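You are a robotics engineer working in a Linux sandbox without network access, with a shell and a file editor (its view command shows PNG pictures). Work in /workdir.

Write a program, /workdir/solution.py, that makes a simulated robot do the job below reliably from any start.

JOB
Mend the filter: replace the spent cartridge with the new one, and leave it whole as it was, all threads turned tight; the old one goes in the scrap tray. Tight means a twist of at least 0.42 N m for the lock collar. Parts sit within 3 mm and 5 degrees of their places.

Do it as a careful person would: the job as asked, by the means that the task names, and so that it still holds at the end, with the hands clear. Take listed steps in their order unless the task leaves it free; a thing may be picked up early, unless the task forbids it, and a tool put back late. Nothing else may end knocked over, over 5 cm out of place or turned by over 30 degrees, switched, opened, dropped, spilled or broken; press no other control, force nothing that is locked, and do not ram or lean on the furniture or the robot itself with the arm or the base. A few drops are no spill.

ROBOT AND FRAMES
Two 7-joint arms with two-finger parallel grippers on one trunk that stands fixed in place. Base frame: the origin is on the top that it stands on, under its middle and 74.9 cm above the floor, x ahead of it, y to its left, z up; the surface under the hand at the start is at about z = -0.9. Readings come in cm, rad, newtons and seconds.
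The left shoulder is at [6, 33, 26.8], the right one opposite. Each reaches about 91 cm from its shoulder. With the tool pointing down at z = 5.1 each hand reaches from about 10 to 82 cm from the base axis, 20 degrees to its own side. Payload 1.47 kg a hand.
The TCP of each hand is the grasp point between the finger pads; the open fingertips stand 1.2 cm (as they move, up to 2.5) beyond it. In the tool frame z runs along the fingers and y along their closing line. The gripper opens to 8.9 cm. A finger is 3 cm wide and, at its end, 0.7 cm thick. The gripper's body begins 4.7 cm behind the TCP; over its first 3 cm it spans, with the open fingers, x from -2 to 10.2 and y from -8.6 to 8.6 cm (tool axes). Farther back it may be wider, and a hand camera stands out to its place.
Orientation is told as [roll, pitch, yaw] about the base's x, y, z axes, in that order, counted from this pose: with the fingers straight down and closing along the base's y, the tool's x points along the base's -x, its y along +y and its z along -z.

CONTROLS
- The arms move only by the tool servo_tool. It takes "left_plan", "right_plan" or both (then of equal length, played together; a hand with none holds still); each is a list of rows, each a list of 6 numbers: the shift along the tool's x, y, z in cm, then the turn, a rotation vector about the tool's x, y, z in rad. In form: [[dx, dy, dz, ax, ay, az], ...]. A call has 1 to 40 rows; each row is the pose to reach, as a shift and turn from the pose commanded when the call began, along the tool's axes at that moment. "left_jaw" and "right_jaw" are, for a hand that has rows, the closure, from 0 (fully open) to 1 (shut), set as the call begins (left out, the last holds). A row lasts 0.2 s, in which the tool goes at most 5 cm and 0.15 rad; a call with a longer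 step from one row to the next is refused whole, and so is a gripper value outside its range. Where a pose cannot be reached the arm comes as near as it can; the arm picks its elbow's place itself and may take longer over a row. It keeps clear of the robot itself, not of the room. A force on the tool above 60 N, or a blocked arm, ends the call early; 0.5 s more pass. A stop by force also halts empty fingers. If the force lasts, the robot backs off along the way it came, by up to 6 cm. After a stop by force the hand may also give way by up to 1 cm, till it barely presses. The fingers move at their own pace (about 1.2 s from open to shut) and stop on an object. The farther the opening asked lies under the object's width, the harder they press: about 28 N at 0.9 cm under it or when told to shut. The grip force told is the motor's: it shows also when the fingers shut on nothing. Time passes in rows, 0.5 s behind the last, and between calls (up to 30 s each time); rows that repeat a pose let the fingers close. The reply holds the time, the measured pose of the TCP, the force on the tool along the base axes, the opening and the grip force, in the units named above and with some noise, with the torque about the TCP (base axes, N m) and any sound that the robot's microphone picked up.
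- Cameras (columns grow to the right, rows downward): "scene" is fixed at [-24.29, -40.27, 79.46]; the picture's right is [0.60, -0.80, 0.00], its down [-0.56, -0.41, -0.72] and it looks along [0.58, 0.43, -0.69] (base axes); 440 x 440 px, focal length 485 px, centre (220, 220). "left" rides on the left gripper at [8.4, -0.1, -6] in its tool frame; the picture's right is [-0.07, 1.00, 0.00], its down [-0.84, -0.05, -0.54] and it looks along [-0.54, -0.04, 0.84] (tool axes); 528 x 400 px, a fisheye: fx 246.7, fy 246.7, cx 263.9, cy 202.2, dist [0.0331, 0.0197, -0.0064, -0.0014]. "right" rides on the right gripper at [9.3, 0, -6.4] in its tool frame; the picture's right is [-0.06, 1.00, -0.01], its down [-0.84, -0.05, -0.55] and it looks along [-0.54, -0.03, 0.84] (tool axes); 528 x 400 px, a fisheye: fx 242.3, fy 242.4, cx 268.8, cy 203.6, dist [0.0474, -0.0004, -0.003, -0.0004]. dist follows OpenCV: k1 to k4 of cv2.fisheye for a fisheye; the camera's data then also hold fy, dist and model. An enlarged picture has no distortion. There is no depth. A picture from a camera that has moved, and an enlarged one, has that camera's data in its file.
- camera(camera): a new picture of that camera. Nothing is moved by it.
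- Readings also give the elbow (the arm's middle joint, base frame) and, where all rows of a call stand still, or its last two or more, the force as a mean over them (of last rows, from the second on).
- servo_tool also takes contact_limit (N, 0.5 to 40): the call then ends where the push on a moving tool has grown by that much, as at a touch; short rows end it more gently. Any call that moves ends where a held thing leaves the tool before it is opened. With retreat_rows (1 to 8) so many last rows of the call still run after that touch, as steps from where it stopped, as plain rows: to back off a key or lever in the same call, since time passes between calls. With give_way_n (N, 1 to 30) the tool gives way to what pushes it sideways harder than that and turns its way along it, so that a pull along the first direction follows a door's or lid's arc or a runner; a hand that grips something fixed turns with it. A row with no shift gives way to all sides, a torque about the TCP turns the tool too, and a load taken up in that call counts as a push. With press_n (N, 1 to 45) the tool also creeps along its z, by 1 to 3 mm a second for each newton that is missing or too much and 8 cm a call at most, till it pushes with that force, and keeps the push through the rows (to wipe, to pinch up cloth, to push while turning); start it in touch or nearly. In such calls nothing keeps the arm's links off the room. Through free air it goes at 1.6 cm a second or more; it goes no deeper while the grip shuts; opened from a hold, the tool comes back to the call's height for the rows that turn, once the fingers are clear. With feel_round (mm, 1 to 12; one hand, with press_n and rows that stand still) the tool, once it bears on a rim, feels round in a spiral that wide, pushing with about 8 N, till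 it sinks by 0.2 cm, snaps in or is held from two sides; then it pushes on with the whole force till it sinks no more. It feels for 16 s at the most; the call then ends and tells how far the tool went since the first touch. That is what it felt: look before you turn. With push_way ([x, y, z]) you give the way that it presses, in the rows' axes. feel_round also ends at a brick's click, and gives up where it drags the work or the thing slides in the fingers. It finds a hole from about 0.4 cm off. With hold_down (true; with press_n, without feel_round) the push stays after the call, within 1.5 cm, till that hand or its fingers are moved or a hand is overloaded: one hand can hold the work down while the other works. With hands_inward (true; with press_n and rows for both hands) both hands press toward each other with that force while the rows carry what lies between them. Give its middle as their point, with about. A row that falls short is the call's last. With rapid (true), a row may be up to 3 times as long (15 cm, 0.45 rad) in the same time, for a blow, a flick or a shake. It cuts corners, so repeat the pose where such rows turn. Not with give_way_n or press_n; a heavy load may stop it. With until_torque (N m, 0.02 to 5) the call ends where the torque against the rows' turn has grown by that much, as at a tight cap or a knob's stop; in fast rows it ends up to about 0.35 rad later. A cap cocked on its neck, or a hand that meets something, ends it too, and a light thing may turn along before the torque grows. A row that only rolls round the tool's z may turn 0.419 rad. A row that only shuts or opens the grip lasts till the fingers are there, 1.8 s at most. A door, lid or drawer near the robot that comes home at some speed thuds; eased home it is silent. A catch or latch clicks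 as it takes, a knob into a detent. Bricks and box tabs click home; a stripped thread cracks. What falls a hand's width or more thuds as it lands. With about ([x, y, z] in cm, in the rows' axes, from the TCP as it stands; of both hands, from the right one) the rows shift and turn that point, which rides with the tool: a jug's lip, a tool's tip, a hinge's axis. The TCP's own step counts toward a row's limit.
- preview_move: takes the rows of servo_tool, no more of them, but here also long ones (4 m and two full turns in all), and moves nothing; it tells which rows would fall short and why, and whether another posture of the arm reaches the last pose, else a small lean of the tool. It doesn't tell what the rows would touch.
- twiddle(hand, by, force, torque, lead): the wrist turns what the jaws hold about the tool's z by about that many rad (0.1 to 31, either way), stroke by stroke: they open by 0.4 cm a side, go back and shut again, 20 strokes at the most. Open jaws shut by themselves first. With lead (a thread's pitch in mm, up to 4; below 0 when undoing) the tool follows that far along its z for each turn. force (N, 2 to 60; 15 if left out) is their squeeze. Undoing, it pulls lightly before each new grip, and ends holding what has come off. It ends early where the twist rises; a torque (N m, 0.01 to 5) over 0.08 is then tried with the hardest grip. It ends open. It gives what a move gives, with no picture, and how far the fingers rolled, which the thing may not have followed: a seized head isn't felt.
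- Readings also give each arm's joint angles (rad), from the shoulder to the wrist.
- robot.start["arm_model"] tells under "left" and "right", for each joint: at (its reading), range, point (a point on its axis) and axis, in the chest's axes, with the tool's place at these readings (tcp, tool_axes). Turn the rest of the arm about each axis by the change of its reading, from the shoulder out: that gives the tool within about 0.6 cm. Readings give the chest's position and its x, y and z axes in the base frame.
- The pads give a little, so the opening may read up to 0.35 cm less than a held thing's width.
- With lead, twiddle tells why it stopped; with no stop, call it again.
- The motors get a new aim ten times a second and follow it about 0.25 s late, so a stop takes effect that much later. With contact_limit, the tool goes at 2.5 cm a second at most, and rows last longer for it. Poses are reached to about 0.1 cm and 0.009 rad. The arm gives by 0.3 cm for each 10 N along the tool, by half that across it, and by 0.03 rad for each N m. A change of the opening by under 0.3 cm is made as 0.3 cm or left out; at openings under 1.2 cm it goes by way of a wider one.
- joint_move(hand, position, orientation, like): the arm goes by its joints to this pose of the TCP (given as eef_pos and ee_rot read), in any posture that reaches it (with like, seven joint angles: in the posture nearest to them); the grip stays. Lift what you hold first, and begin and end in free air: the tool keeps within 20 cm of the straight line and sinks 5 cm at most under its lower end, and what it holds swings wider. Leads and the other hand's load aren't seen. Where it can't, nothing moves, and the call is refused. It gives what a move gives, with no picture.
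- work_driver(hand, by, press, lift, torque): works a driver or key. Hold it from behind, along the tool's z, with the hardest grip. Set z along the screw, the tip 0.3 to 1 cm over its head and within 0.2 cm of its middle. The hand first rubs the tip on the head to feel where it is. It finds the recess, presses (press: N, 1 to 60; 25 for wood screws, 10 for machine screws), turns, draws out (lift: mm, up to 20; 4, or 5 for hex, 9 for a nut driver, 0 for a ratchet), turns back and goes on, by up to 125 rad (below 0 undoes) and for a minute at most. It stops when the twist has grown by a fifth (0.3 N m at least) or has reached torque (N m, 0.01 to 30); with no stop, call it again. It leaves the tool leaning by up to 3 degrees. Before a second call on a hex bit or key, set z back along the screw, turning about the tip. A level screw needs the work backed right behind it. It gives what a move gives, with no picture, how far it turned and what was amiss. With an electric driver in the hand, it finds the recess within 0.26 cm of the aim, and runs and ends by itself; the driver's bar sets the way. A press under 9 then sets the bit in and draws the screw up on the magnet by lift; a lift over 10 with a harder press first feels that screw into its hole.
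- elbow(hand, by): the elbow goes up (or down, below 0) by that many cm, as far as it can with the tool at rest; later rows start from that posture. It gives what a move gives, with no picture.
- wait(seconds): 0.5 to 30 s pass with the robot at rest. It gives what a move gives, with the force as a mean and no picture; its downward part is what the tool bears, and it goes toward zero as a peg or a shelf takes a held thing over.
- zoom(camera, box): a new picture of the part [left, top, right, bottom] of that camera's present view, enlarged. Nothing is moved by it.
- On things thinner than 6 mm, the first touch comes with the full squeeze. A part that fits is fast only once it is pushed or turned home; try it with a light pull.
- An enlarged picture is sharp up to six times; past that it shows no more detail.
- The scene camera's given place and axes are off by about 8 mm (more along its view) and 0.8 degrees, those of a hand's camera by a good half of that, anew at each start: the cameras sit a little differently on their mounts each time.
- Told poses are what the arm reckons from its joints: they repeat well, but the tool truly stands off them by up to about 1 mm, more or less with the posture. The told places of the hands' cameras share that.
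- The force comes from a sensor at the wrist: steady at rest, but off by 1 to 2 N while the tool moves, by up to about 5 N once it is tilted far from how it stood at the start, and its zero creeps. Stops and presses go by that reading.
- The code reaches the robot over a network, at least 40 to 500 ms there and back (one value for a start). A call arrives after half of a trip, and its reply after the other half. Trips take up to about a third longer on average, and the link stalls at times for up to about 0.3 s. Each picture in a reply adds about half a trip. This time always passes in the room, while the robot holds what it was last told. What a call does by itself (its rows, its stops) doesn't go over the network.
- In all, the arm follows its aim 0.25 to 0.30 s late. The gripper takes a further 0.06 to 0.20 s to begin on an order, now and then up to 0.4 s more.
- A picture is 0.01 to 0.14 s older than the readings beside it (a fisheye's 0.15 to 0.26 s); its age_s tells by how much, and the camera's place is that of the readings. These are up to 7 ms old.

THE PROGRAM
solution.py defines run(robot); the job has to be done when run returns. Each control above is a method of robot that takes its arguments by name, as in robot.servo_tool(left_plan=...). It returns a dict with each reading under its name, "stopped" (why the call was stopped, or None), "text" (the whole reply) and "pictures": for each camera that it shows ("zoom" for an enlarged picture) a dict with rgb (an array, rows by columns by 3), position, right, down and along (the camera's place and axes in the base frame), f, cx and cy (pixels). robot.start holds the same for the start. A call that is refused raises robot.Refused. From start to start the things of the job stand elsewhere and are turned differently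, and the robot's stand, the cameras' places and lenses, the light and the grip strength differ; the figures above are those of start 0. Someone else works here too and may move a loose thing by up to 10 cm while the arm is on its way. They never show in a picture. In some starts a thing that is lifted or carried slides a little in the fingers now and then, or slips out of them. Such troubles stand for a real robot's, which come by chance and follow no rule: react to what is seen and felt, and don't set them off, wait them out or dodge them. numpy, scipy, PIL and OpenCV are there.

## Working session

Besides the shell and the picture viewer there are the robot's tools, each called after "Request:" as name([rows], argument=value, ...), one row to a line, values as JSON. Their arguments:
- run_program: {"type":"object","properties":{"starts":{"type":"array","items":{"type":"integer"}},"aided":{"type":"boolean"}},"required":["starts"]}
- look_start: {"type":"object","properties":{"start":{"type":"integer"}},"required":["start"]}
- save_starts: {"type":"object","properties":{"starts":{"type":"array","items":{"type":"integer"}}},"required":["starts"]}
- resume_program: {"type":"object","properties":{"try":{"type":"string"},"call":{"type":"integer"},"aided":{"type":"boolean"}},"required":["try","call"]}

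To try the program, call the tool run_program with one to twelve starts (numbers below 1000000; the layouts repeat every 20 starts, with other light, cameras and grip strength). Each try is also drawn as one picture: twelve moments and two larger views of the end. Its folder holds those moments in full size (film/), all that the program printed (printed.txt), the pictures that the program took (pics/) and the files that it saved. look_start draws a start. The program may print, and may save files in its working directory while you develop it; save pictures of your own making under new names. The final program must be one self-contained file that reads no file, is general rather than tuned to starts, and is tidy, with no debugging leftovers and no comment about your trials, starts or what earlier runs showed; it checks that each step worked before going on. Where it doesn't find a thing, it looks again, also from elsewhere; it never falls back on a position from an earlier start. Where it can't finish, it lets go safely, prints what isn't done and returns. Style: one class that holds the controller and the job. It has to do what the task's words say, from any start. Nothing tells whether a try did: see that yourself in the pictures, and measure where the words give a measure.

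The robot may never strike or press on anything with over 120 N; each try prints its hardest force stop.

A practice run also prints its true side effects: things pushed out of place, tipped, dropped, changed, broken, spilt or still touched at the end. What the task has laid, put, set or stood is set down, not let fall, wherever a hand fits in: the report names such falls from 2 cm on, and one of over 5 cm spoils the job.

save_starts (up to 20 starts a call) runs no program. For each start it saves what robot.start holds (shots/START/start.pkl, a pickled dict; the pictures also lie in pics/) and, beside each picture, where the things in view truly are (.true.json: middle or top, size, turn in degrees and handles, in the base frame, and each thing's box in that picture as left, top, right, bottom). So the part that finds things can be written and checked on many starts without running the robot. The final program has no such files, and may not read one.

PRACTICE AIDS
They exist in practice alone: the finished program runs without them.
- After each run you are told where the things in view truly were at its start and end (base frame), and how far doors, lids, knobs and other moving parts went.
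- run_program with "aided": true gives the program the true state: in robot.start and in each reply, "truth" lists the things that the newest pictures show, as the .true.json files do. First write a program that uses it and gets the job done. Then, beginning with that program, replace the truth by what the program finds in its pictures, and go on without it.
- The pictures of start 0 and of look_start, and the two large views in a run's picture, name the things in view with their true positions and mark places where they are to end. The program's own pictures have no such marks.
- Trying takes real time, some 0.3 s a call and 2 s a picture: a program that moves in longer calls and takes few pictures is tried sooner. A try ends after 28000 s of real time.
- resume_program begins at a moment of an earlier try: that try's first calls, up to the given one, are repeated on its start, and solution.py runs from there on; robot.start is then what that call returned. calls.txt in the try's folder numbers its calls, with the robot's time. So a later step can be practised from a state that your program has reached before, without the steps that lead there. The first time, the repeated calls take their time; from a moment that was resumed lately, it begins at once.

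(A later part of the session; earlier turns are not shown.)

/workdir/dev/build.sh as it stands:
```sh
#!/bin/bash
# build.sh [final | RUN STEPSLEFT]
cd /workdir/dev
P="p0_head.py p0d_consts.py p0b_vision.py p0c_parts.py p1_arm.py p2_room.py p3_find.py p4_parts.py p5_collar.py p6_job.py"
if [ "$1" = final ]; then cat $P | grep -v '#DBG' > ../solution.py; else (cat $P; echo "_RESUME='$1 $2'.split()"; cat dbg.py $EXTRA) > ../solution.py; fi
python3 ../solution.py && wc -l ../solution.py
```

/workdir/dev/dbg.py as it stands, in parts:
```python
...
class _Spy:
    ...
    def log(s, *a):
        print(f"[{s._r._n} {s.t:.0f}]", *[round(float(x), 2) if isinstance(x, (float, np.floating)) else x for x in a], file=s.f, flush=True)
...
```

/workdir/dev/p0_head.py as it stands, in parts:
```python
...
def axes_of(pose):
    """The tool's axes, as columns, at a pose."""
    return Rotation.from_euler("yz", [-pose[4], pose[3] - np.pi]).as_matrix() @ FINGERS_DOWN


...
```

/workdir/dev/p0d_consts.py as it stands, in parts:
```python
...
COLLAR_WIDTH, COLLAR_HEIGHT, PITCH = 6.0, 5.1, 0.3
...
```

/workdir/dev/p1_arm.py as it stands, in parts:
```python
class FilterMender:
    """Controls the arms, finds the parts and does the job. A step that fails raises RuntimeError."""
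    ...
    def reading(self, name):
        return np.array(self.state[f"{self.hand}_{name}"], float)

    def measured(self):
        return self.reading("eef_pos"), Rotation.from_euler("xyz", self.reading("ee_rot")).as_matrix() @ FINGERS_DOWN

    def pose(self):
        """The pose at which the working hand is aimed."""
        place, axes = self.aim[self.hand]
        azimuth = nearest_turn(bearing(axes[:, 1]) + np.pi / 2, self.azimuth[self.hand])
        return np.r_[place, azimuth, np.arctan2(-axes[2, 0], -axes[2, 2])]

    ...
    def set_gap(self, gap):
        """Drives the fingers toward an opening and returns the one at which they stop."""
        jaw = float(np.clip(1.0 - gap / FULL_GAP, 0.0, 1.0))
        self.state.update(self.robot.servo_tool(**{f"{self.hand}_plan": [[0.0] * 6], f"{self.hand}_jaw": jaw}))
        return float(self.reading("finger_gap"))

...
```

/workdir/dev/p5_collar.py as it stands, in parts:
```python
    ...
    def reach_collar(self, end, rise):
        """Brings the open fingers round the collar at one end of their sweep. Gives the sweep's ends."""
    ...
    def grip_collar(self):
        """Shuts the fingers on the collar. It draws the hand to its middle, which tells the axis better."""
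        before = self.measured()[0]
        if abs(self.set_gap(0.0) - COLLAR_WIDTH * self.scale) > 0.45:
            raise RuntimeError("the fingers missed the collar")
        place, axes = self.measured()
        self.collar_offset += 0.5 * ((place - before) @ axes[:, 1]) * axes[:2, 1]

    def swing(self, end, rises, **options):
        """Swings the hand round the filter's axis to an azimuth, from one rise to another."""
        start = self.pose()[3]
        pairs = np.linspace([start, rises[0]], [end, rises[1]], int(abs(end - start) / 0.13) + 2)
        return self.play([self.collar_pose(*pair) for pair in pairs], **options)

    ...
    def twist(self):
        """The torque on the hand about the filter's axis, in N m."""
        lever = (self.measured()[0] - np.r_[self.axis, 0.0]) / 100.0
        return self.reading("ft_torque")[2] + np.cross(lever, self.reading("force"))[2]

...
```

```bash
cd /workdir && for d in runs/026* runs/021* runs/018*; do echo -n "${d#runs/} "; grep -A1 "stroke" $d/log.txt | grep -v "stroke\|--\|short" | awk '{printf "%s ", $NF}' | cut -c1-70 | tr '\n' ' '; echo " | $(grep -B7 'tight [0-9]' $d/log.txt | grep -v 'tight\|stroke' | awk '{printf "%s ", $NF}')"; done
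cat > dev/x4.py <<'E'
def _so(self):
    rise=0.9*self.scale
    low,high=self.reach_collar(-1,rise)
    def L(tag): self.log(tag,self.pose()[3],'tw',self.twist(),'F',self.reading('force'),'M',self.reading('ft_torque'),'Ft',self.reading('force')@self.measured()[1],'Mt',self.reading('ft_torque')@self.measured()[1],self.reading('finger_gap'))
    A=np.linspace(high,low,7)
    for a in np.r_[A,A[::-1][1:]]:
        self.swing(a,(rise,rise)); L('P')
        self.state.update(self.robot.wait(seconds=1.0)); L('W')
    self.grip_collar()
    for a in A:
        self.swing(a,(rise,rise)); L('G')
        self.state.update(self.robot.wait(seconds=1.0)); L('W')
    self.set_gap(8); L('O')
    raise RuntimeError('enough')
FilterMender.screw_on=_so
E
EXTRA=x4.py dev/build.sh 026_start72 1
```

```text
026_start72 -0.02 -0.01 -0.0 0.05   | 
026_start73 0.21 0.21 0.2 0.24 0.2 0.17 0.17 0.24 0.19 0.17 0.18 0.06   | 0.06 0.28 0.46 0.53 0.66 0.7 1.0 
026_start74 0.52 0.52 0.5 0.53 0.51 0.49 0.55 0.49 0.56 0.09 0.05   | 0.37 0.4 0.45 0.54 0.63 0.8 0.88 
026_start75 -0.12 -0.12 -0.12 -0.1 -0.09 -0.12 -0.2 -0.06 -0.15 -0.09 0.07   | -0.04 0.33 0.52 0.64 0.66 0.76 0.81 
026_start76  | 
026_start77 -0.02 0.05 0.07 0.05 0.04 0.06 0.04 0.09 0.01 0.04 0.04 -0.01 -0.01   | 0.4 0.58 0.57 0.74 0.74 0.73 0.97 
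026_start78 0.02 -0.0 -0.03 -0.06 0.02 -0.08 -0.01 -0.04 -0.07 -0.04 -0.03 -0.06 -  | 0.05 0.38 0.49 0.51 0.68 0.69 0.83 
026_start79 0.14 0.09 0.1 0.01 0.05 0.01 0.02 0.04 0.0 0.02 0.0 0.04 -0.02 0.06   | 0.73 0.78 0.56 0.78 0.31 -0.47 1.39 
026_start80 0.25 0.2 0.19 0.2 0.15 0.19 0.16 0.24 0.12 0.2 0.24 0.14 -0.01   | -0.01 0.21 0.39 0.48 0.64 0.77 0.92 
026_start81 0.01 0.03 0.07 -0.03 0.04 0.02 0.02 0.04 -0.0 -0.02 -0.01 0.02 0.04 -0  | 0.05 0.02 0.61 0.64 0.69 0.77 0.86 
026_start82 0.04 0.04 0.08 0.03 0.05 0.11 0.05 0.04 0.04 0.04 0.02 -0.08   | -0.04 0.32 0.3 0.58 0.61 0.77 0.86 
026_start83 -0.05 -0.06 -0.05 -0.04 -0.03 -0.02 -0.05 -0.05 -0.07 0.02   | -0.11 -0.05 -0.01 -0.02 -0.05 0.19 0.81 
021_start42 0.24 0.25 0.24 0.18 0.3 0.21 0.26 0.27 0.3 0.29 0.31 0.17 -0.0   | 0.44 0.3 0.5 0.6 0.66 0.8 0.83 
021_start53 -0.12 -0.08 -0.08 -0.08 -0.05 -0.05 -0.03 -0.07 -0.06 -0.02 -0.04 -0.0  | 0.48 0.5 0.46 0.71 0.67 0.77 0.82 
021_start55 -0.2 -0.11 -0.08 -0.2 -0.13 -0.15 -0.1 -0.17 -0.09 -0.15 0.01   | -0.06 -0.0 0.38 0.57 0.75 0.72 1.0 
021_start60 -0.15 -0.2 -0.23 -0.24 -0.14 -0.24 -0.17 -0.23 -0.13 -0.19 -0.23 -0.16  | 0.26 0.4 0.51 0.44 0.62 0.79 0.88 
021_start61 -0.12 -0.07 0.02 -0.03 -0.0 -0.14 -0.08 0.04 0.01 -0.0 -0.03 -0.01 0.0  | 0.08 0.05 0.11 0.5 0.66 0.63 0.87 
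021_start63 0.0 0.1 0.01 0.05 0.03 0.02 -0.11 -0.04 0.07 0.02 1.07   | 0.29 0.39 0.52 0.58 0.76 1.07 
021_start64 -0.03 -0.03 0.01 -0.01 -0.06 -0.0 0.02 -0.02 0.05 0.05 0.05 0.01 0.05   | 0.24 0.34 0.55 0.42 0.79 0.92 
021_start65 0.01 0.08 0.01 0.0 0.05 0.09 0.08 0.06 0.03 0.06 0.06 0.07 0.08 0.03   | 0.52 0.54 0.6 0.66 0.76 0.79 0.88 
021_start66 -0.12 -0.16 -0.12 -0.13 -0.13 -0.09 -0.14 -0.09 -0.11 -0.14 -0.17 -0.1  | 0.58 0.7 0.65 0.73 0.58 0.75 0.82 
021_start67 -0.13 -0.1 -0.09 -0.05 -0.07 -0.05 -0.08 -0.03 -0.05 -0.08 -0.11 0.03   | 0.6 0.55 0.61 0.51 0.6 0.79 0.9 
021_start69 0.07 0.08 0.1 0.05 0.05 0.03 0.11 0.13 -0.01 0.09 0.11 0.05 0.07 0.02   | 0.42 0.57 0.57 0.79 0.98 1.13 
021_start71 0.04 0.16 0.08 0.09 0.18 0.08 0.12 0.13 0.15 0.1 0.1 0.08   | 0.02 0.11 0.32 0.48 0.66 0.62 0.88 
018_start42  | 
018_start44 0.08 0.09 0.05 0.04 -0.03 0.02 0.05 0.01 0.02 0.08 0.06 0.05 0.06 0.02  | 0.37 0.32 0.49 0.67 0.78 0.7 0.93 
018_start52 0.26 0.26 0.29 0.33 0.29 0.29 0.37 0.24 0.26 0.22 0.67   | 0.33 0.39 0.38 0.67 0.79 0.92 
018_start53 -0.12 -0.15 -0.11 -0.03 -0.11 -0.11 -0.04 -0.07 -0.09 -0.03 -0.01 0.06  | 0.37 0.42 0.5 0.55 0.69 0.75 0.82 
018_start54 0.18 0.27 0.19 0.21 0.26 0.28 0.24 0.3 0.23 0.25 0.15 0.05   | 0.27 0.37 0.44 0.53 0.62 0.67 0.8 
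018_start55  | 
018_start56 -0.12 -0.07 -0.08 -0.08 -0.11 -0.12 -0.1 -0.04 -0.03 -0.04 -0.11 -0.05  | -0.05 0.38 0.43 0.45 0.74 0.79 1.0 
018_start57 -0.0 -0.03 -0.06 -0.03 -0.01 -0.01 -0.04 -0.07 -0.07 -0.03 -0.05 0.02   | -0.03 -0.01 0.27 0.47 0.64 0.78 0.92 
018_start58 0.0 -0.01 0.0 -0.02 -0.02 0.05 -0.01 -0.02 -0.01 0.04 0.01 -0.04 0.02   | 0.07 0.04 -0.05 0.45 0.54 0.72 0.81 
018_start59 -0.01 0.14 0.01 0.02 0.12 0.08 0.13 0.08 0.14 0.07 0.1 0.13 0.09 0.07   | 0.27 0.32 0.36 0.31 0.65 0.72 0.87 
018_start68 0.01 -0.0 0.05 0.03 0.04 0.07 0.12 0.04 0.05 -0.06 0.06   | 0.06 0.29 0.43 0.61 0.79 0.86 
018_start70 -0.07 -0.09 -0.06 -0.15 -0.1 -0.07 -0.06 -0.11 -0.08 -0.05 -0.08   | -0.05 -0.06 0.09 0.55 0.47 0.71 0.98 
1173 ../solution.py
```

Request:
resume_program(try="026_start72", call=248, aided=true)

```text
start 72: the program ran to its end; ended at 543 s after 47 calls; force stops 0; side effects: none; picture: runs/028_start72/film.png
truly, at the start (base frame, cm): new cartridge middle [42.3, -13.2, 4.3], turned 95.0 degrees; filter bowl middle [33.7, -2.7, 10.4], turned -83.0 degrees; lock collar middle [33.7, -2.7, 5.0], turned -83.0 degrees; scrap top [25.2, 15.3, 0.2], turned -68.0 degrees; scrap tray middle [25.2, 15.3, 1.3], turned -68.0 degrees; leaflet middle [65.9, 5.9, 13.0], turned -75.0 degrees
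truly, at the end (base frame, cm): filter bowl middle [33.7, -2.7, 10.4], turned -83.0 degrees; lock collar middle [33.7, -2.7, 5.8], turned 169.0 degrees; spent cartridge middle [25.4, 15.3, 4.7], turned -80.0 degrees; scrap top [25.2, 15.3, 0.2], turned -68.0 degrees; scrap tray middle [25.2, 15.3, 1.3], turned -68.0 degrees; leaflet middle [65.9, 5.9, 13.0], turned -75.0 degrees
Stopped: enough. Not done: screw the lock collar tight.
```

```bash
cd /workdir && grep " tw " runs/028_start72/log.txt | cut -c1-220 | grep -v "] P"
```

```text
[5 475] W -0.17 tw 0.0 F [-0.7  0.3 -1.1] M [0.01 0.05 0.  ] Ft [ 0.31 -0.18  1.29] Mt [ 0.   -0.05 -0.  ] 8.84
[7 478] W -0.45 tw 0.02 F [ 0.   0.4 -1.4] M [0.04 0.13 0.02] Ft [ 0.92 -0.37  1.07] Mt [-0.03 -0.13  0.  ] 8.84
[9 481] W -0.73 tw 0.1 F [ 1.1  0.3 -1.5] M [0.1  0.23 0.09] Ft [ 1.52 -0.96  0.55] Mt [-0.12 -0.24 -0.  ] 8.84
[11 484] W -1.02 tw 0.19 F [ 1.8  0.2 -1.1] M [0.1  0.25 0.17] Ft [ 1.34 -1.64  0.16] Mt [-0.23 -0.22  0.  ] 8.84
[13 487] W -1.3 tw 0.27 F [ 2.4 -0.2 -1.2] M [0.18 0.28 0.24] Ft [ 1.45 -2.26  0.19] Mt [-0.33 -0.25 -0.  ] 8.84
[15 490] W -1.59 tw 0.36 F [ 2.9 -0.5 -0.8] M [0.16 0.29 0.32] Ft [ 0.9  -2.91  0.2 ] Mt [-0.43 -0.16  0.  ] 8.84
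[17 493] W -1.87 tw 0.41 F [ 3.5 -0.4 -0.2] M [0.09 0.34 0.37] Ft [-0.28 -3.47  0.61] Mt [-0.51  0.01  0.01] 8.84
[19 496] W -1.58 tw 0.38 F [ 3.1 -0.5 -0.5] M [0.14 0.31 0.34] Ft [ 0.69 -3.1   0.01] Mt [-0.46 -0.14  0.  ] 8.84
[21 499] W -1.3 tw 0.29 F [ 2.7 -0.3 -1.2] M [0.17 0.3  0.26] Ft [ 1.57 -2.52  0.07] Mt [-0.36 -0.24  0.  ] 8.84
[23 502] W -1.02 tw 0.15 F [ 1.7 -0.3 -1.3] M [0.17 0.24 0.13] Ft [ 1.74 -1.28  0.03] Mt [-0.17 -0.27 -0.  ] 8.84
[25 506] W -0.73 tw 0.05 F [ 0.8  0.  -1.6] M [0.14 0.21 0.04] Ft [ 1.58 -0.53  0.64] Mt [-0.05 -0.25  0.  ] 8.84
[27 509] W -0.45 tw -0.01 F [-0.3  0.2 -1.4] M [ 0.06  0.1  -0.01] Ft [ 0.79 -0.04  1.21] Mt [ 0.01 -0.12 -0.  ] 8.84
[29 512] W -0.17 tw 0.03 F [-1.2  0.6 -1.1] M [-0.02 -0.01  0.02] Ft [-0.05 -0.39  1.69] Mt [-0.03  0.01 -0.  ] 8.84
[31 515] G -0.17 tw 0.02 F [-1.1  0.5 -0.9] M [-0.03  0.01  0.02] Ft [-0.12 -0.31  1.47] Mt [-0.04 -0.    0.01] 6.12
[32 516] W -0.17 tw 0.03 F [-1.1  0.6 -0.9] M [-0.03  0.01  0.02] Ft [-0.13 -0.41  1.48] Mt [-0.04 -0.    0.01] 6.12
[33 518] G -0.45 tw -0.02 F [-0.1  2.5 -1.1] M [ 0.04  0.08 -0.05] Ft [ 0.02 -2.21  1.61] Mt [ 0.04 -0.09  0.03] 6.12
[34 520] W -0.45 tw -0.02 F [-0.1  2.8 -1. ] M [ 0.03  0.07 -0.05] Ft [-0.14 -2.48  1.64] Mt [ 0.03 -0.08  0.04] 6.12
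[35 521] G -0.73 tw 0.08 F [ 1.   0.9 -1.5] M [0.12 0.25 0.06] Ft [ 1.2  -1.34  0.91] Mt [-0.1  -0.27  0.02] 6.12
[36 523] W -0.73 tw 0.05 F [ 1.   0.5 -1.4] M [0.12 0.23 0.04] Ft [ 1.31 -1.04  0.64] Mt [-0.07 -0.25  0.02] 6.12
[37 524] G -1.02 tw 0.13 F [ 1.8  0.  -1.4] M [0.17 0.28 0.11] Ft [ 1.67 -1.53  0.25] Mt [-0.18 -0.29  0.04] 6.12
[38 526] W -1.02 tw 0.12 F [ 1.7 -0.2 -1.2] M [0.18 0.28 0.1 ] Ft [ 1.6  -1.34  0.03] Mt [-0.17 -0.3   0.04] 6.12
[39 527] G -1.3 tw 0.34 F [ 3.  -0.8 -0.4] M [0.11 0.29 0.31] Ft [ 1.36 -2.67 -0.89] Mt [-0.4  -0.18 -0.03] 6.12
[40 529] W -1.3 tw 0.32 F [ 2.7 -0.1 -0.4] M [0.07 0.3  0.29] Ft [ 0.85 -2.57 -0.34] Mt [-0.4  -0.15  0.  ] 6.12
[41 530] G -1.58 tw 0.38 F [ 2.3 -0.1 -0.6] M [0.09 0.35 0.35] Ft [ 0.5  -2.3   0.35] Mt [-0.5  -0.09  0.02] 6.12
[42 532] W -1.58 tw 0.36 F [ 2.  -0.2 -0.2] M [0.1  0.35 0.33] Ft [ 0.27 -2.    0.  ] Mt [-0.48 -0.1   0.04] 6.12
[43 534] G -1.87 tw 0.43 F [ 3.3 -0.4 -0.3] M [0.09 0.35 0.39] Ft [-0.17 -3.27  0.63] Mt [-0.53  0.02  0.  ] 6.12
[44 536] W -1.87 tw 0.44 F [ 3.4 -1.  -0.4] M [0.09 0.36 0.4 ] Ft [ 0.27 -3.54  0.3 ] Mt [-0.55  0.02  0.  ] 6.12
[45 538] O -1.87 tw 0.42 F [ 3.6  0.  -0.2] M [0.04 0.36 0.38] Ft [-0.56 -3.44  0.91] Mt [-0.52  0.07  0.  ] 8.03
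```

```bash
cd /workdir && cat > dev/x4.py <<'E'
def _so(self):
    self.state.update(self.robot.start)
    self.aim['right']=self.measured(); self.azimuth['right']=-1.87
    rise=0.35
    def L(tag): 
        place,axes=self.measured()
        self.log(tag,self.pose(),'miss',place-self.aim['right'][0],'F',self.reading('force'),self.reading('finger_gap'),self.reading('joint angles'),self.reading('elbow'),self.state['text'][:0])
    L('S')
    self.log(self.state['text'])
    self.set_gap(COLLAR_WIDTH * self.scale + 1.3); L('O')
    self.swing(-0.17,(rise,rise)); L('P'); self.log(self.state['text'])
    self.state.update(self.robot.wait(seconds=1.0)); L('W')
    raise RuntimeError('enough')
FilterMender.screw_on=_so
E
EXTRA=x4.py dev/build.sh 026_start72 1; tail -12 runs/026_start72/calls.txt; tail -8 runs/026_start72/log.txt | cut -c1-200
```

```text
1172 ../solution.py
577 847.1 s servo_tool
578 848.1 s servo_tool
579 849.2 s servo_tool
580 850.2 s servo_tool
581 851.3 s servo_tool
582 852.4 s servo_tool
583 858.0 s servo_tool
584 861.7 s servo_tool
585 864.0 s servo_tool
586 866.4 s servo_tool
587 869.7 s servo_tool
588 869.8 s camera
[577 846]      11.76 0.38
[578 847]      11.78 0.37
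[579 848]      11.8 0.33
[580 849]      11.82 0.34
[581 850]      11.84 0.37
[582 851]      11.86 0.41
[583 852]      11.88 0.37
[585 862]   short [34.86 -2.88  5.96 -0.17  0.83] [37.53 -3.53  6.87 -0.19  0.79] None
```

Request:
resume_program(try="026_start72", call=582, aided=true)

```text
start 72: the program ran to its end; ended at 864 s after 6 calls; force stops 0; side effects: sf collar was turned back after it was tightened; picture: runs/029_start72/film.png
truly, at the start (base frame, cm): new cartridge middle [42.3, -13.2, 4.3], turned 95.0 degrees; filter bowl middle [33.7, -2.7, 10.4], turned -83.0 degrees; lock collar middle [33.7, -2.7, 5.0], turned -83.0 degrees; scrap top [25.2, 15.3, 0.2], turned -68.0 degrees; scrap tray middle [25.2, 15.3, 1.3], turned -68.0 degrees; leaflet middle [65.9, 5.9, 13.0], turned -75.0 degrees
truly, at the end (base frame, cm): filter bowl middle [33.7, -2.7, 10.4], turned -83.0 degrees; lock collar middle [33.7, -2.7, 5.4], turned 122.0 degrees; spent cartridge middle [25.4, 15.3, 4.7], turned -80.0 degrees; scrap top [25.2, 15.3, 0.2], turned -68.0 degrees; leaflet middle [65.9, 5.9, 13.0], turned -75.0 degrees; scrap tray middle [25.2, 15.3, 1.3], turned -68.0 degrees
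Stopped: enough. Not done: screw the lock collar tight.
```

```bash
cd /workdir && cut -c1-220 runs/029_start72/log.txt | grep -v "^left\|^chest" | head -60
```

```text
[1 852]       T filter bowl [33.7, -2.7, 10.4] tilt 0 [5.1, 15.6]
[1 852]       T lock collar [33.7, -2.7, 5.4] tilt 0 [4.3, 6.4]
[1 852]       T spent cartridge [25.4, 15.3, 4.7] tilt 0 [0.2, 9.2]
[1 852]       T scrap tray [25.2, 15.3, 1.3] tilt 0 [-0.2, 2.7]
[1 852]       T leaflet [65.9, 5.9, 13.0] tilt 0 [-0.2, 26.2]
[1 852] == 1 screw the lock collar tight call 0
[1 852] S [33.4  -3.68  5.82 -1.84  0.82] miss [0. 0. 0.] F [-35.9  12.   -0.1] 6.01 [0.26 0.03 0.45 2.7  2.17 0.51 0.45] [ 10.91 -29.4   55.9 ] 
[1 852] t: 852.4
right_eef_pos: [33.4, -3.68, 5.82]
right_ee_rot: [-0.014, -0.819, 1.316]
right_force: [-35.9, 12.0, -0.1]
right_ft_torque: [0.13, 0.5, 0.79]
right_finger_gap: 6.01
right_gripper_force: 26.5
right_joint angles: [0.257, 0.03, 0.447, 2.7, 2.175, 0.508, 0.445]
right_elbow: [10.91, -29.4, 55.9]
right joints allow a turn about the tool's z of: [2.618, -3.491]
[2 854] O [33.4  -3.68  5.82 -1.84  0.82] miss [ 0.79 -0.32  0.21] F [-22.7   9.9  -9.4] 7.88 [0.25 0.03 0.44 2.69 2.2  0.5  0.42] [ 10.91 -29.4   55.9 ] 
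[3 857]   short [34.86 -2.92  5.96 -0.17  0.83] [37.45 -3.82  7.01 -0.23  0.8 ] None
[3 857] P [37.45 -3.82  7.01 -0.23  0.8 ] miss [0. 0. 0.] F [-0.8  1.1 -0.7] 7.48 [0.24 0.57 0.28 1.85 0.38 1.37 0.55] [ 25.19 -26.81  48.69] 
[3 857] t: 857.2
right_eef_pos: [37.45, -3.82, 7.01]
right_ee_rot: [-0.016, -0.802, 2.925]
right_force: [-0.8, 1.1, -0.7]
right_ft_torque: [-0.05, -0.01, 0.07]
right_finger_gap: 7.48
right_gripper_force: 0.1
right_joint angles: [0.239, 0.574, 0.281, 1.848, 0.379, 1.374, 0.55]
right_elbow: [25.19, -26.81, 48.69]
right joints allow a turn about the tool's z of: [2.618, -4.712]
[4 859] W [37.45 -3.82  7.01 -0.23  0.8 ] miss [-0.01 -0.01  0.01] F [-0.7  0.9 -0.7] 7.48 [0.24 0.57 0.28 1.85 0.38 1.37 0.55] [ 25.19 -26.81  48.69] 
```

```bash
cd /workdir && cat > dev/x4.py <<'E'
def _so(self):
    def L(tag): 
        place,axes=self.measured()
        self.log(tag,self.pose(),'miss',(place-self.aim['right'][0])@axes,100*Rotation.from_matrix(axes@self.aim['right'][1].T).as_rotvec(),'F',self.reading('force')@axes,self.reading('finger_gap'))
    rise=0.9*self.scale
    low,high=self.reach_collar(-1,rise)
    L('S')
    for k in range(2):
        self.follow_aim=lambda path,yielded:(self.aim.__setitem__('right',(path[-1][:3],axes_of(path[-1]))),self.azimuth.__setitem__('right',path[-1][3]),True)[2]
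        if k: self.grip_collar(); L('grip')
        for i,a in enumerate(np.arange(high,high-0.8,-0.02)):
            self.swing(a,(rise,rise))
            if i%10==9: L('P')
        self.set_gap(8); L('O')
        self.swing(high,(rise,rise)); L('back')
    raise RuntimeError('enough')
FilterMender.screw_on=_so
E
EXTRA=x4.py dev/build.sh 026_start72 1
```

```text
1175 ../solution.py
```

Request:
resume_program(try="026_start72", call=248, aided=true)

```text
start 72: the program ran to its end; ended at 571 s after 90 calls; force stops 0; side effects: none; picture: runs/030_start72/film.png
truly, at the start (base frame, cm): new cartridge middle [42.3, -13.2, 4.3], turned 95.0 degrees; filter bowl middle [33.7, -2.7, 10.4], turned -83.0 degrees; lock collar middle [33.7, -2.7, 5.0], turned -83.0 degrees; scrap top [25.2, 15.3, 0.2], turned -68.0 degrees; scrap tray middle [25.2, 15.3, 1.3], turned -68.0 degrees; leaflet middle [65.9, 5.9, 13.0], turned -75.0 degrees
truly, at the end (base frame, cm): filter bowl middle [33.7, -2.7, 10.4], turned -83.0 degrees; lock collar middle [33.7, -2.7, 5.8], turned -138.0 degrees; spent cartridge middle [25.4, 15.3, 4.7], turned -80.0 degrees; scrap top [25.2, 15.3, 0.2], turned -68.0 degrees; leaflet middle [65.9, 5.9, 13.0], turned -75.0 degrees; scrap tray middle [25.2, 15.3, 1.3], turned -68.0 degrees
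Stopped: enough. Not done: screw the lock collar tight.
```

```bash
cd /workdir && cut -c1-220 runs/030_start72/log.txt | grep miss; echo; sed -n '/== 4 /,$p' runs/026_start76/log.txt | cut -c1-200 | head -40;  sed -n '/== 4 /,/== 3 /p' runs/026_start83/log.txt | cut -c1-200 | grep -v short | head -90
```

```text
[3 472] S [34.86 -2.93  6.54 -0.17  0.83] miss [ 0.01  0.03 -0.02] [-0.08  0.08  0.08] F [ 0.36 -0.4   1.24] 8.84
[13 482] P [34.8  -3.13  6.54 -0.35  0.83] miss [ 0.05 -0.01  0.03] [0.03 0.09 0.17] F [ 0.63 -0.46  1.23] 8.84
[23 493] P [34.7  -3.35  6.54 -0.55  0.83] miss [ 0.06 -0.07  0.01] [0.05 0.09 0.07] F [ 0.79 -0.45  0.77] 8.84
[33 504] P [34.55 -3.55  6.54 -0.75  0.83] miss [ 0.02 -0.17  0.02] [0.07 0.07 0.07] F [ 1.46 -0.82  0.33] 8.84
[43 514] P [34.36 -3.71  6.54 -0.95  0.83] miss [-0.01 -0.2   0.04] [ 0.16 -0.05  0.12] F [ 1.5  -1.27  0.29] 8.84
[44 516] O [34.36 -3.71  6.54 -0.95  0.83] miss [-0.01 -0.19  0.06] [ 0.16 -0.05  0.32] F [ 1.65 -1.24  0.12] 7.96
[45 518] back [34.86 -2.92  6.54 -0.17  0.83] miss [ 0.08 -0.14 -0.08] [ 0.13 -0.43  0.45] F [ 0.15 -0.35  1.46] 7.96
[46 520] grip [34.86 -2.92  6.54 -0.17  0.83] miss [ 0.09 -0.01 -0.05] [-0.18 -0.27  0.12] F [-0.58  2.63  1.07] 6.12
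[56 530] P [34.79 -3.19  6.54 -0.35  0.83] miss [ 0.1  -0.08 -0.05] [ 0.03 -0.33  0.22] F [0.08 2.69 0.2 ] 6.12
[66 541] P [34.69 -3.41  6.54 -0.55  0.83] miss [ 0.1  -0.07 -0.03] [ 0.12 -0.19  0.75] F [ 1.6   4.75 -1.76] 6.12
[76 551] P [34.54 -3.61  6.54 -0.75  0.83] miss [ 0.1  -0.07 -0.04] [ 0.32 -0.15  0.2 ] F [ 2.3   4.19 -3.13] 6.12
[86 562] P [34.35 -3.77  6.54 -0.95  0.83] miss [ 0.07 -0.06 -0.02] [ 0.32 -0.27  0.33] F [ 2.08  6.47 -5.13] 6.12
[87 564] O [34.35 -3.77  6.54 -0.95  0.83] miss [ 0.08 -0.06 -0.02] [ 0.36 -0.32  0.45] F [ 1.23 -1.33  0.15] 8.03
[88 566] back [34.85 -2.98  6.54 -0.17  0.83] miss [ 0.13 -0.29 -0.13] [ 0.82 -0.44 -0.29] F [ 0.04 -0.65  1.29] 8.03

[183 367] == 4 put the new cartridge in call 182
[185 374]   fit new cartridge 30 0.3 [39.89  2.95 -0.26] [-0.    0.    1.07]
[189 383]    gripped [39.81  2.91  5.51] F [0.2 0.1 0.3] gap 3.93 24.2 REL (array([ 0.03, -0.05, -0.06]), 0)
[190 386]       T new cartridge [39.9, 3.0, 7.1] tilt 0 [2.5, 11.8]
[192 387]    carry [39.82  2.96  8.12] F [ 0.2  0.1 -1.4] gap 3.93 24.9 REL (array([ 0.  , -0.01, -0.05]), 0)
[193 389]       T new cartridge [44.5, -2.7, 1.8] tilt 90 [-0.5, 4.1]
[193 389]   short [31.98  1.39 13.51  0.32  0.  ] [35.38  2.11 13.49  0.34 -0.  ] stopped in row 6 (right hand): the held thing left the tool; the commanded pose is now the measured one
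[194 389]    carried [35.38  2.11 13.49] F [0.5 0.  0.1] gap 2.91 0.1 REL (array([ 6.85,  7.62, 10.62]), 90)
[196 390]    LOST [35.38  2.11 13.5 ] F [0.4 0.  0. ] gap 2.91 0.1 REL (array([ 6.88,  7.63, 10.6 ]), 90)
[199 395]   fit new cartridge 35 0.01 [45.72 -4.19  1.72] [-0.67  0.83  0.  ]
[200 395]   fit new cartridge 36 0.45 [41.75  0.78  1.72] [ 0.66 -0.84  0.  ]
[201 395]   fit new cartridge 37 0.47 [41.76  0.74  1.72] [ 0.66 -0.84  0.  ]
[203 401]   fit new cartridge 38 0.44 [41.66  0.68  1.72] [ 0.66 -0.84  0.  ]
[203 401] ! TIGHT 4.1 -0.09
[205 408]   short [44.72 -3.18  3.3  -0.9   0.5 ] [44.78 -3.15  6.09 -0.9   0.49] stopped in row 14 (right hand): TOUCH
[205 408] ! MISSED new cartridge [ 0.06  0.03  2.79 -0.   -0.01] 6.53
[207 410] ! TIGHT -0.06 4.13
[209 413]   fit new cartridge 39 0.44 [41.67  0.71  1.72] [ 0.66 -0.84  0.  ]
[209 413] ! TIGHT 4.09 -0.08
[211 419]   short [44.73 -3.14  3.3  -0.9   0.5 ] [44.72 -3.16  6.22 -0.9   0.5 ] stopped in row 14 (right hand): TOUCH
[211 419] ! MISSED new cartridge [-0.01 -0.02  2.92 -0.    0.  ] 6.53
[213 422] ! TIGHT -0.09 4.13
[215 424]   fit new cartridge 40 0.43 [41.68  0.7   1.72] [ 0.66 -0.84  0.  ]
[215 424] ! TIGHT 4.13 -0.06
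[217 431]   short [44.72 -3.17  3.3  -0.9   0.5 ] [44.85 -3.16  6.11 -0.9   0.49] stopped in row 14 (right hand): TOUCH
[217 431] ! MISSED new cartridge [ 0.13  0.01  2.81  0.   -0.01] 6.53
[219 433] ! TIGHT -0.05 4.15
[221 436]   fit new cartridge 41 0.42 [41.71  0.69  1.72] [ 0.66 -0.84  0.  ]
[221 436] ! TIGHT 4.12 -0.07
[223 442]   short [44.74 -3.18  3.3  -0.91  0.5 ] [44.81 -3.18  5.98 -0.91  0.5 ] stopped in row 15 (right hand): TOUCH
[223 442] ! MISSED new cartridge [ 0.07  0.    2.68 -0.   -0.  ] 6.53
[225 445] ! TIGHT -0.04 4.14
[227 447]   fit new cartridge 42 0.44 [41.66  0.67  1.72] [ 0.66 -0.84  0.  ]
[227 447] ! TIGHT 4.14 -0.08
[229 454]       T leaflet [58.5, -15.1, 12.5] tilt 0 [-0.2, 25.2]
[229 454]   short [44.71 -3.18  3.3  -0.9   0.5 ] [44.7  -3.15  5.74 -0.9   0.5 ] stopped in row 15 (right hand): TOUCH
[229 454] ! MISSED new cartridge [-0.01  0.03  2.44  0.   -0.  ] 6.53
[231 456] ! TIGHT -0.07 4.13
[233 459]   fit new cartridge 43 0.45 [41.63  0.68  1.72] [ 0.66 -0.84  0.  ]
[233 459] ! TIGHT 4.12 -0.05
[160 315] == 4 put the new cartridge in call 159
[162 319]   fit new cartridge 31 0.43 [34.8  -2.49 -0.4 ] [-0.   -0.    1.04]
[166 326]    gripped [34.76 -2.5   5.39] F [ 0.2 -0.7  0.3] gap 3.8 24.9 REL (array([0.1 , 0.12, 0.09]), 0)
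[167 329]       T new cartridge [35.0, -2.4, 5.7] tilt 0 [1.1, 10.3]
[169 330]    carry [34.85 -2.49  7.87] F [ 0.1 -0.4 -1. ] gap 3.8 24.7 REL (array([0.09, 0.13, 0.97]), 0)
[170 332]       T new cartridge [38.9, 0.6, 1.5] tilt 90 [-1.2, 4.1]
[171 332]       T new cartridge [38.6, 1.4, 1.5] tilt 90 [-0.7, 3.6]
[171 332]    carried [35.12 -9.79 13.24] F [ 0.5 -0.6  0.1] gap 2.8 0.1 REL (array([11.59,  1.41, 10.56]), 90)
[172 333]       T new cartridge [38.3, 2.5, 1.5] tilt 90 [-1.2, 4.1]
[173 333]    LOST [35.12 -9.8  13.23] F [ 0.4 -0.5  0.1] gap 2.8 0.1 REL (array([12.66,  0.89, 10.53]), 90)
[176 337]   fit new cartridge 36 -1.0 None None
[177 337]   fit new cartridge 37 0.45 [33.89  1.2   1.53] [1.   0.31 0.  ]
[178 337]   fit new cartridge 38 0.43 [33.97  1.22  1.53] [1.  0.3 0. ]
[180 343]   fit new cartridge 39 0.46 [33.82  1.3   1.53] [1.  0.3 0. ]
[184 351]    gripped [38.4   2.73  3.11] F [-0.2  0.  -0.5] gap 3.8 25.4 REL (array([0.13, 0.09, 0.07]), 90)
[185 354]       T new cartridge [38.3, 2.6, 3.9] tilt 90 [1.3, 6.5]
[187 355]    carry [38.42  2.69  5.56] F [ 0.2  0.4 -2. ] gap 3.8 25.0 REL (array([0.1 , 0.05, 0.04]), 90)
[187 355] ! TIGHT -0.72 3.49
[188 368]       T new cartridge [45.7, -22.4, 6.9] tilt 1 [2.3, 11.5]
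[189 368]    carried [ 45.09 -23.52   7.35] F [-0.1 -1.6  1. ] gap 3.8 25.9 REL (array([-0.35,  0.12, -0.16]), 1)
[191 373]       T new cartridge [45.8, -22.4, 4.1] tilt 1 [-0.5, 8.7]
[192 373]    lowered [ 45.19 -23.52   4.57] F [ 0.3 -1.7  2.3] gap 3.8 25.5 REL (array([-0.37,  0.12, -0.15]), 1)
[192 373]   left 0.17
[198 381]   fit new cartridge 45 0.39 [ 45.65 -22.41  -0.4 ] [-0.    0.    1.04]
[202 389]    gripped [ 45.58 -22.43   5.4 ] F [ 0.6 -0.5  0.6] gap 3.85 25.9 REL (array([0.03, 0.11, 0.09]), 0)
[205 393]    carry [ 45.64 -22.42   7.88] F [ 0.4 -0.5 -1. ] gap 3.8 25.0 REL (array([0.1 , 0.03, 2.57]), 1)
[206 396]       T new cartridge [35.3, -11.7, 9.5] tilt 1 [4.8, 14.1]
[207 396]    carried [ 35.22 -11.57  13.22] F [-0.1  0.1 -0.3] gap 3.75 25.3 REL (array([-0.09,  0.15,  2.51]), 1)
[209 398]       T new cartridge [35.3, -11.6, 9.3] tilt 1 [4.7, 14.0]
[210 398]    lowered [ 35.25 -11.52  13.1 ] F [0.1 0.6 0.1] gap 3.75 25.1 REL (array([-0.06,  0.1 ,  2.59]), 1)
[210 398]   left 3.53
[212 404]       T new cartridge [35.3, -11.4, 8.3] tilt 1 [3.7, 12.9]
[212 404]   pressed 6 [ 0.13  0.27  2.5  -0.    0.01] [ 0.8 -0.4  4.1]
[213 422]       T new cartridge [35.4, -11.3, 8.3] tilt 3 [3.7, 13.0]
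[213 422]   pressed 8 [0.12 0.51 2.51 0.03 0.02] [-0.3  0.2  8.3]
[214 426]       T new cartridge [35.4, -11.5, 8.3] tilt 0 [3.7, 12.9]
[214 426]   pressed 25 [0.2  0.25 2.44 0.03 0.03] [ 2.8 -1.6 25.8]
[215 431]   pressed 42 [0.17 0.27 2.35 0.02 0.03] [ 0.5  2.8 41.4]
[216 436]       T new cartridge [35.1, -11.8, 8.4] tilt 6 [3.6, 13.2]
[216 436]   pressed 2 [-0.19 -0.14  2.49  0.02  0.03] [ 0.  -0.4  0.4]
[217 438]       T new cartridge [35.4, -11.5, 11.5] tilt 7 [6.7, 16.4]
[218 438]    carry [ 35.25 -11.55  15.17] F [-0.1 -0.7 -0.9] gap 3.75 25.1 REL (array([0.11, 0.1 , 2.46]), 7)
[219 441]       T new cartridge [45.7, -22.0, 4.7] tilt 7 [-0.2, 9.5]
[220 441]    carried [ 45.66 -22.     8.35] F [ 0.  -0.9 -0.7] gap 3.75 24.6 REL (array([-0.02,  0.04,  2.44]), 7)
[222 444]       T new cartridge [45.8, -22.1, 4.3] tilt 7 [-0.6, 9.2]
[223 444]    lowered [ 45.73 -22.03   7.97] F [ 0.5 -0.4  0.3] gap 3.75 25.4 REL (array([-0.08,  0.08,  2.46]), 7)
[223 444]   left 2.57
[225 446]       T new cartridge [46.1, -21.1, 4.1] tilt 0 [-0.5, 8.7]
[225 446] ! MOVED new cartridge [45.8, -22.1, 4.3] [46.1, -21.1, 4.1] 0 hand [ 45.74 -22.03   7.97]
[229 450]   fit new cartridge 54 0.36 [ 45.92 -21.13  -0.4 ] [-0.   -0.    1.04]
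[231 453]   fit new cartridge 55 0.4 [ 45.97 -21.16  -0.4 ] [-0.   -0.    1.04]
[235 461]    gripped [ 45.95 -21.12   5.35] F [-0.1 -0.4  0.7] gap 3.8 24.9 REL (array([0.06, 0.05, 0.09]), 0)
[236 464]       T new cartridge [46.0, -21.1, 6.6] tilt 0 [2.1, 11.2]
[238 465]    carry [ 45.95 -21.12   7.84] F [ 0.1 -0.5 -0.8] gap 3.8 25.4 REL (array([0.06, 0.05, 0.08]), 0)
[239 468]       T new cartridge [35.3, -11.5, 12.0] tilt 1 [7.4, 16.7]
[240 468]    carried [ 35.21 -11.56  13.25] F [ 0.1 -0.8 -0.6] gap 3.8 25.1 REL (array([ 0.07,  0.1 , -0.01]), 1)
[242 474]       T new cartridge [35.4, -11.4, 8.3] tilt 0 [3.7, 12.9]
[243 474]    lowered [ 35.27 -11.48   9.47] F [ 0.1 -0.6  0.4] gap 3.8 24.6 REL (array([0.09, 0.14, 0.01]), 0)
[243 474]   left -0.05
[245 480]   pressed 6 [ 0.07  0.06 -0.06 -0.    0.  ] [ 1.1 -1.2  4.3]
[246 484]   pressed 2 [ 0.01 -0.02 -0.06 -0.    0.  ] [ 0.2 -0.6  0.9]
[247 484]    seated [ 35.23 -11.53   9.46] F [ 0.2 -0.6  0.9] gap 3.8 24.9 REL (array([ 0.06,  0.08, -0.  ]), 0)
[254 495]   top -0.04
[254 495] == 3 put the screen back call 253
```

```bash
cd /workdir && diff <(sed -n '/def opening_for/,/the lock collar$/p' runs/021_start64/solution.py) <(sed -n '/def opening_for/,/the lock collar$/p' runs/026_start72/solution.py) | grep '^<' | head -70; grep -n "^GRIP\|^PAD" runs/02[16]_start[67][42]/solution.py runs/018_start52/solution.py runs/014_start30/solution.py; sed -n '/== 2 /,/== 1 /p' runs/026_start75/log.txt | cut -c1-170 | head -24;  sed -n '/== 7 /,/== 6 /p' runs/026_start81/log.txt | cut -c1-170 | head -24
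```

```text
<         place, ignore = foot + GRIP[name] * axis, [name]
<         if self.is_seated(name):
<             ignore += ["filter", *filter(self.is_seated, self.parts)]
<             choice = {"leans": [LEAN_AHEAD]}
<             choice = {"attitudes": [(bearing(axis), LEAN_AHEAD), (bearing(-axis), LEAN_BACK)]}
<         elif name == SPENT and not self.in_reach(np.r_[self.tray["middle"], self.height(7.0), 0.0, 0.0]):
<             choice = {"leans": [LEAN_BACK / 2]}
<             choice = {"leans": [0.0, LEAN_BACK / 2]}
<         grip = self.grip_for(name)
<         for _ in range(5):
<             self.travel(raised(grip, over), gap=self.opening_for(name), rest=2)
<             if np.linalg.norm(raised(grip, over) - self.pose()) < 1.0:
<                 self.move(raised(grip, over))
<         loose, clear = raised(grip, 1.5), raised(grip, LIFT[name] * self.scale if seated else 2.5)
<         """The pose that stands the held part on a place; or that lays it there, if it is upside down."""
<         lean = np.round(np.arctan2(-self.hold[1, 0], -self.hold[1, 2]), 2)
<         return self.best_pose(foot, self.hold[0], self.opening_for(self.held), ignore, [lean if abs(lean) < 1.3 else LEAN_BACK])
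<         """Stands the spent cartridge in the tray, and checks by sight that it is in there."""
<         if not self.carry(raised(in_tray(), 9.0)):
<         if not self.search(self.spot_tray):
<             raise RuntimeError("the scrap tray wasn't found")
<         if not self.in_reach(in_tray(), -0.5):
<             self.park()
<             return False
<         if self.set_down(in_tray(), 4.5) or not self.held:
<             self.spot_tray()
<             self.spot(SPENT)
<         foot, axis = self.parts[SPENT]
<         return not self.held and np.linalg.norm((foot + BAND[SPENT] * axis)[:2] - self.tray["middle"]) < self.tray["half"].min()
<         """Presses the held part down while it finds its way, harder if it sits tight. Gives the height that is left."""
<         for options in ({"press_n": 6, "give_way_n": 1}, {"press_n": 25, "give_way_n": 1},
<                         {"press_n": 25, "feel_round": 6}, {"press_n": 42, "give_way_n": 1}):
<             self.play([self.pose()] * 20, **options)
<             left = self.pose()[2] - down[2]
<             self.log("  pressed", self.pose() - down, self.reading("force"))  #DBG
<             if left < (0.1 if self.held == NEW else 0.4):
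<                 break
<         return left
<         down = self.setting_pose(self.seat_of(name)[0], ["filter", *filter(self.is_seated, self.parts)])
<         above = raised(down, LIFT[name] * self.scale)
<         if abs(down[4]) < 0.1:
<             if self.press_home(down) < 0.7:
runs/021_start64/solution.py:99:GRIP = {NEW: 4.8, SPENT: 4.8, SCREEN: 1.5, BOWL: 6.0}
runs/021_start64/solution.py:108:PAD, PINCH = np.array([-0.4, 0.0, 1.3]), np.array([0.0, 0.0, 1.8])
runs/026_start72/solution.py:99:GRIP = {NEW: 3.8, SPENT: 3.8, SCREEN: 1.3, BOWL: 5.3}
runs/026_start72/solution.py:111:PAD, PINCH = np.array([-0.4, 0.0, 1.3]), np.array([0.0, 0.0, 1.8])
runs/026_start74/solution.py:99:GRIP = {NEW: 3.8, SPENT: 3.8, SCREEN: 1.3, BOWL: 5.3}
runs/026_start74/solution.py:111:PAD, PINCH = np.array([-0.4, 0.0, 1.3]), np.array([0.0, 0.0, 1.8])
runs/018_start52/solution.py:96:GRIP = {NEW: 6.6, SPENT: 6.6, SCREEN: 3.3, BOWL: 7.8}
runs/018_start52/solution.py:101:PAD = np.array([-0.4, 0.0, 1.3])
[238 433] == 2 put the bowl back call 237
[240 436]   fit bowl 53 0.39 [ 32.79 -23.19  -0.44] [-0.    0.    0.98]
[244 444]    gripped [ 32.76 -23.24   6.59] F [-0.5  0.3  0.5] gap 4.37 24.9 REL (array([-0.01,  0.04, -0.04]), 0)
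[245 446]       T filter bowl [32.8, -23.1, 7.0] tilt 0 [2.0, 12.0]
[245 446]       T lock collar [32.8, -23.2, 1.9] tilt 0 [0.9, 2.9]
[247 447]    carry [ 32.77 -23.21   9.04] F [-0.8  0.2 -0.6] gap 4.37 24.9 REL (array([0.06, 0.03, 0.01]), 0)
[248 449]       T filter bowl [33.0, -23.2, 4.6] tilt 0 [-0.4, 9.6]
[248 449]       T lock collar [33.0, -23.2, 0.5] tilt 0 [-0.4, 1.5]
[248 449]   short [26.82 -9.76 22.96  1.59  0.  ] [ 32.77 -23.23  20.01   1.55  -0.  ] stopped in row 5 (right hand): the held thing left the tool; the commanded pose is 
[249 449]    carried [ 32.77 -23.23  20.01] F [-0.5  0.5  0.5] gap 3.4 0.2 REL (array([-0.05,  0.23, 13.38]), 0)
[251 450]    LOST [ 32.77 -23.22  20.02] F [-0.3  0.5  0.2] gap 3.4 0.0 REL (array([-0.03,  0.26, 13.39]), 0)
[254 453]   fit bowl 58 0.4 [ 32.94 -23.21  -0.44] [-0.    0.    0.98]
[258 460]    gripped [ 32.99 -23.2    6.63] F [-1.   0.3  0.9] gap 4.37 25.3 REL (array([ 0.01, -0.09, -0.04]), 0)
[259 463]       T filter bowl [32.9, -23.2, 7.0] tilt 0 [2.0, 12.0]
[259 463]       T lock collar [33.0, -23.2, 1.9] tilt 0 [0.9, 2.9]
[261 464]    carry [ 32.87 -23.23   9.02] F [-0.8  0.5 -1.3] gap 4.37 25.0 REL (array([ 0.04,  0.03, -0.05]), 0)
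[262 467]       T filter bowl [26.7, -9.7, 20.9] tilt 0 [15.9, 25.9]
[262 467]       T lock collar [26.8, -9.8, 15.8] tilt 0 [14.8, 16.8]
[263 467]    carried [26.69 -9.68 23.01] F [-0.9  0.3 -0.9] gap 4.37 25.0 REL (array([-0.04, -0.08,  0.04]), 0)
[265 476]       T filter bowl [26.8, -9.7, 9.7] tilt 0 [4.6, 14.7]
[265 476]       T lock collar [26.9, -9.7, 5.4] tilt 0 [4.4, 6.4]
[265 476]   short [26.82 -9.7  10.98  1.14  0.  ] [26.8  -9.71 11.74  1.14 -0.  ] stopped in row 37 (right hand): TOUCH
[266 476]    lowered [26.8  -9.71 11.74] F [-0.5  0.4  0.7] gap 4.37 25.3 REL (array([ 0.02, -0.01, -0.03]), 0)
[266 476]   left 0.01
[148 302] == 7 take the bowl off call 147
[150 306]   elbow 16.83 [ -0.49 -29.49  55.6 ] [ 0.11 -0.31  0.94  2.35  0.3   1.    1.4 ] [ 0.05 -0.02  0.01] None
[154 314]    gripped [24.09  2.84 11.18] F [-0.5 -0.2  0.9] gap 4.15 24.5 REL (array([-0.04, -0.05, -0.03]), 0)
[155 317]   short [24.11  2.84 21.9  -0.55  0.  ] [24.07  2.82 16.39 -0.55 -0.  ] stopped in row 12 (right hand): the held thing left the tool; the commanded pose is now 
[157 318]    LOST [24.07  2.82 16.39] F [-0.2 -0.1  0.2] gap 3.2 0.0 REL (array([-0.02,  0.  ,  5.18]), 0)
[160 324]   elbow 7.31 [  1.7  -30.79  56.21] [ 0.34 -0.24  0.73  2.35  0.19  0.99  1.5 ] [ 0.   -0.01 -0.01] None
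[164 331]    gripped [24.05  2.86 11.14] F [-0.3 -0.5  0.9] gap 4.15 24.8 REL (array([-0.04, -0.06, -0.03]), 0)
[165 336]       T filter bowl [24.2, 2.8, 19.9] tilt 0 [15.2, 24.7]
[165 336]       T lock collar [24.2, 2.8, 15.1] tilt 0 [14.1, 16.0]
[167 337]       T sediment screen [24.2, 2.9, 10.5] tilt 1 [9.1, 11.9]
[167 337]       T spent cartridge [24.2, 2.9, 7.4] tilt 1 [3.3, 11.6]
[167 337]    carry [24.11  2.8  21.86] F [ 0.  -0.3 -0.1] gap 4.15 23.7 REL (array([ 0.02, -0.04, -0.01]), 0)
[168 342]       T filter bowl [25.6, -12.1, 7.3] tilt 0 [2.5, 12.1]
[168 342]       T lock collar [25.6, -12.2, 2.5] tilt 0 [1.5, 3.4]
[169 342]    carried [ 25.52 -12.16   9.29] F [-0.5  0.1  0.3] gap 4.15 24.8 REL (array([-0.03, -0.1 ,  0.02]), 0)
[171 348]       T filter bowl [25.7, -12.1, 4.3] tilt 0 [-0.4, 9.1]
[171 348]       T lock collar [25.6, -12.1, 0.5] tilt 0 [-0.4, 1.4]
[171 348]   short [ 25.55 -12.13   3.28  -0.53   0.  ] [ 25.56 -12.1    6.31  -0.54   0.  ] stopped in row 17 (right hand): TOUCH
[172 348]    lowered [ 25.56 -12.1    6.31] F [0.  0.1 1.2] gap 4.15 24.9 REL (array([ 0.05, -0.08,  0.04]), 0)
[172 348]   left 0.03
[176 353] == 6 take the screen off call 175
```

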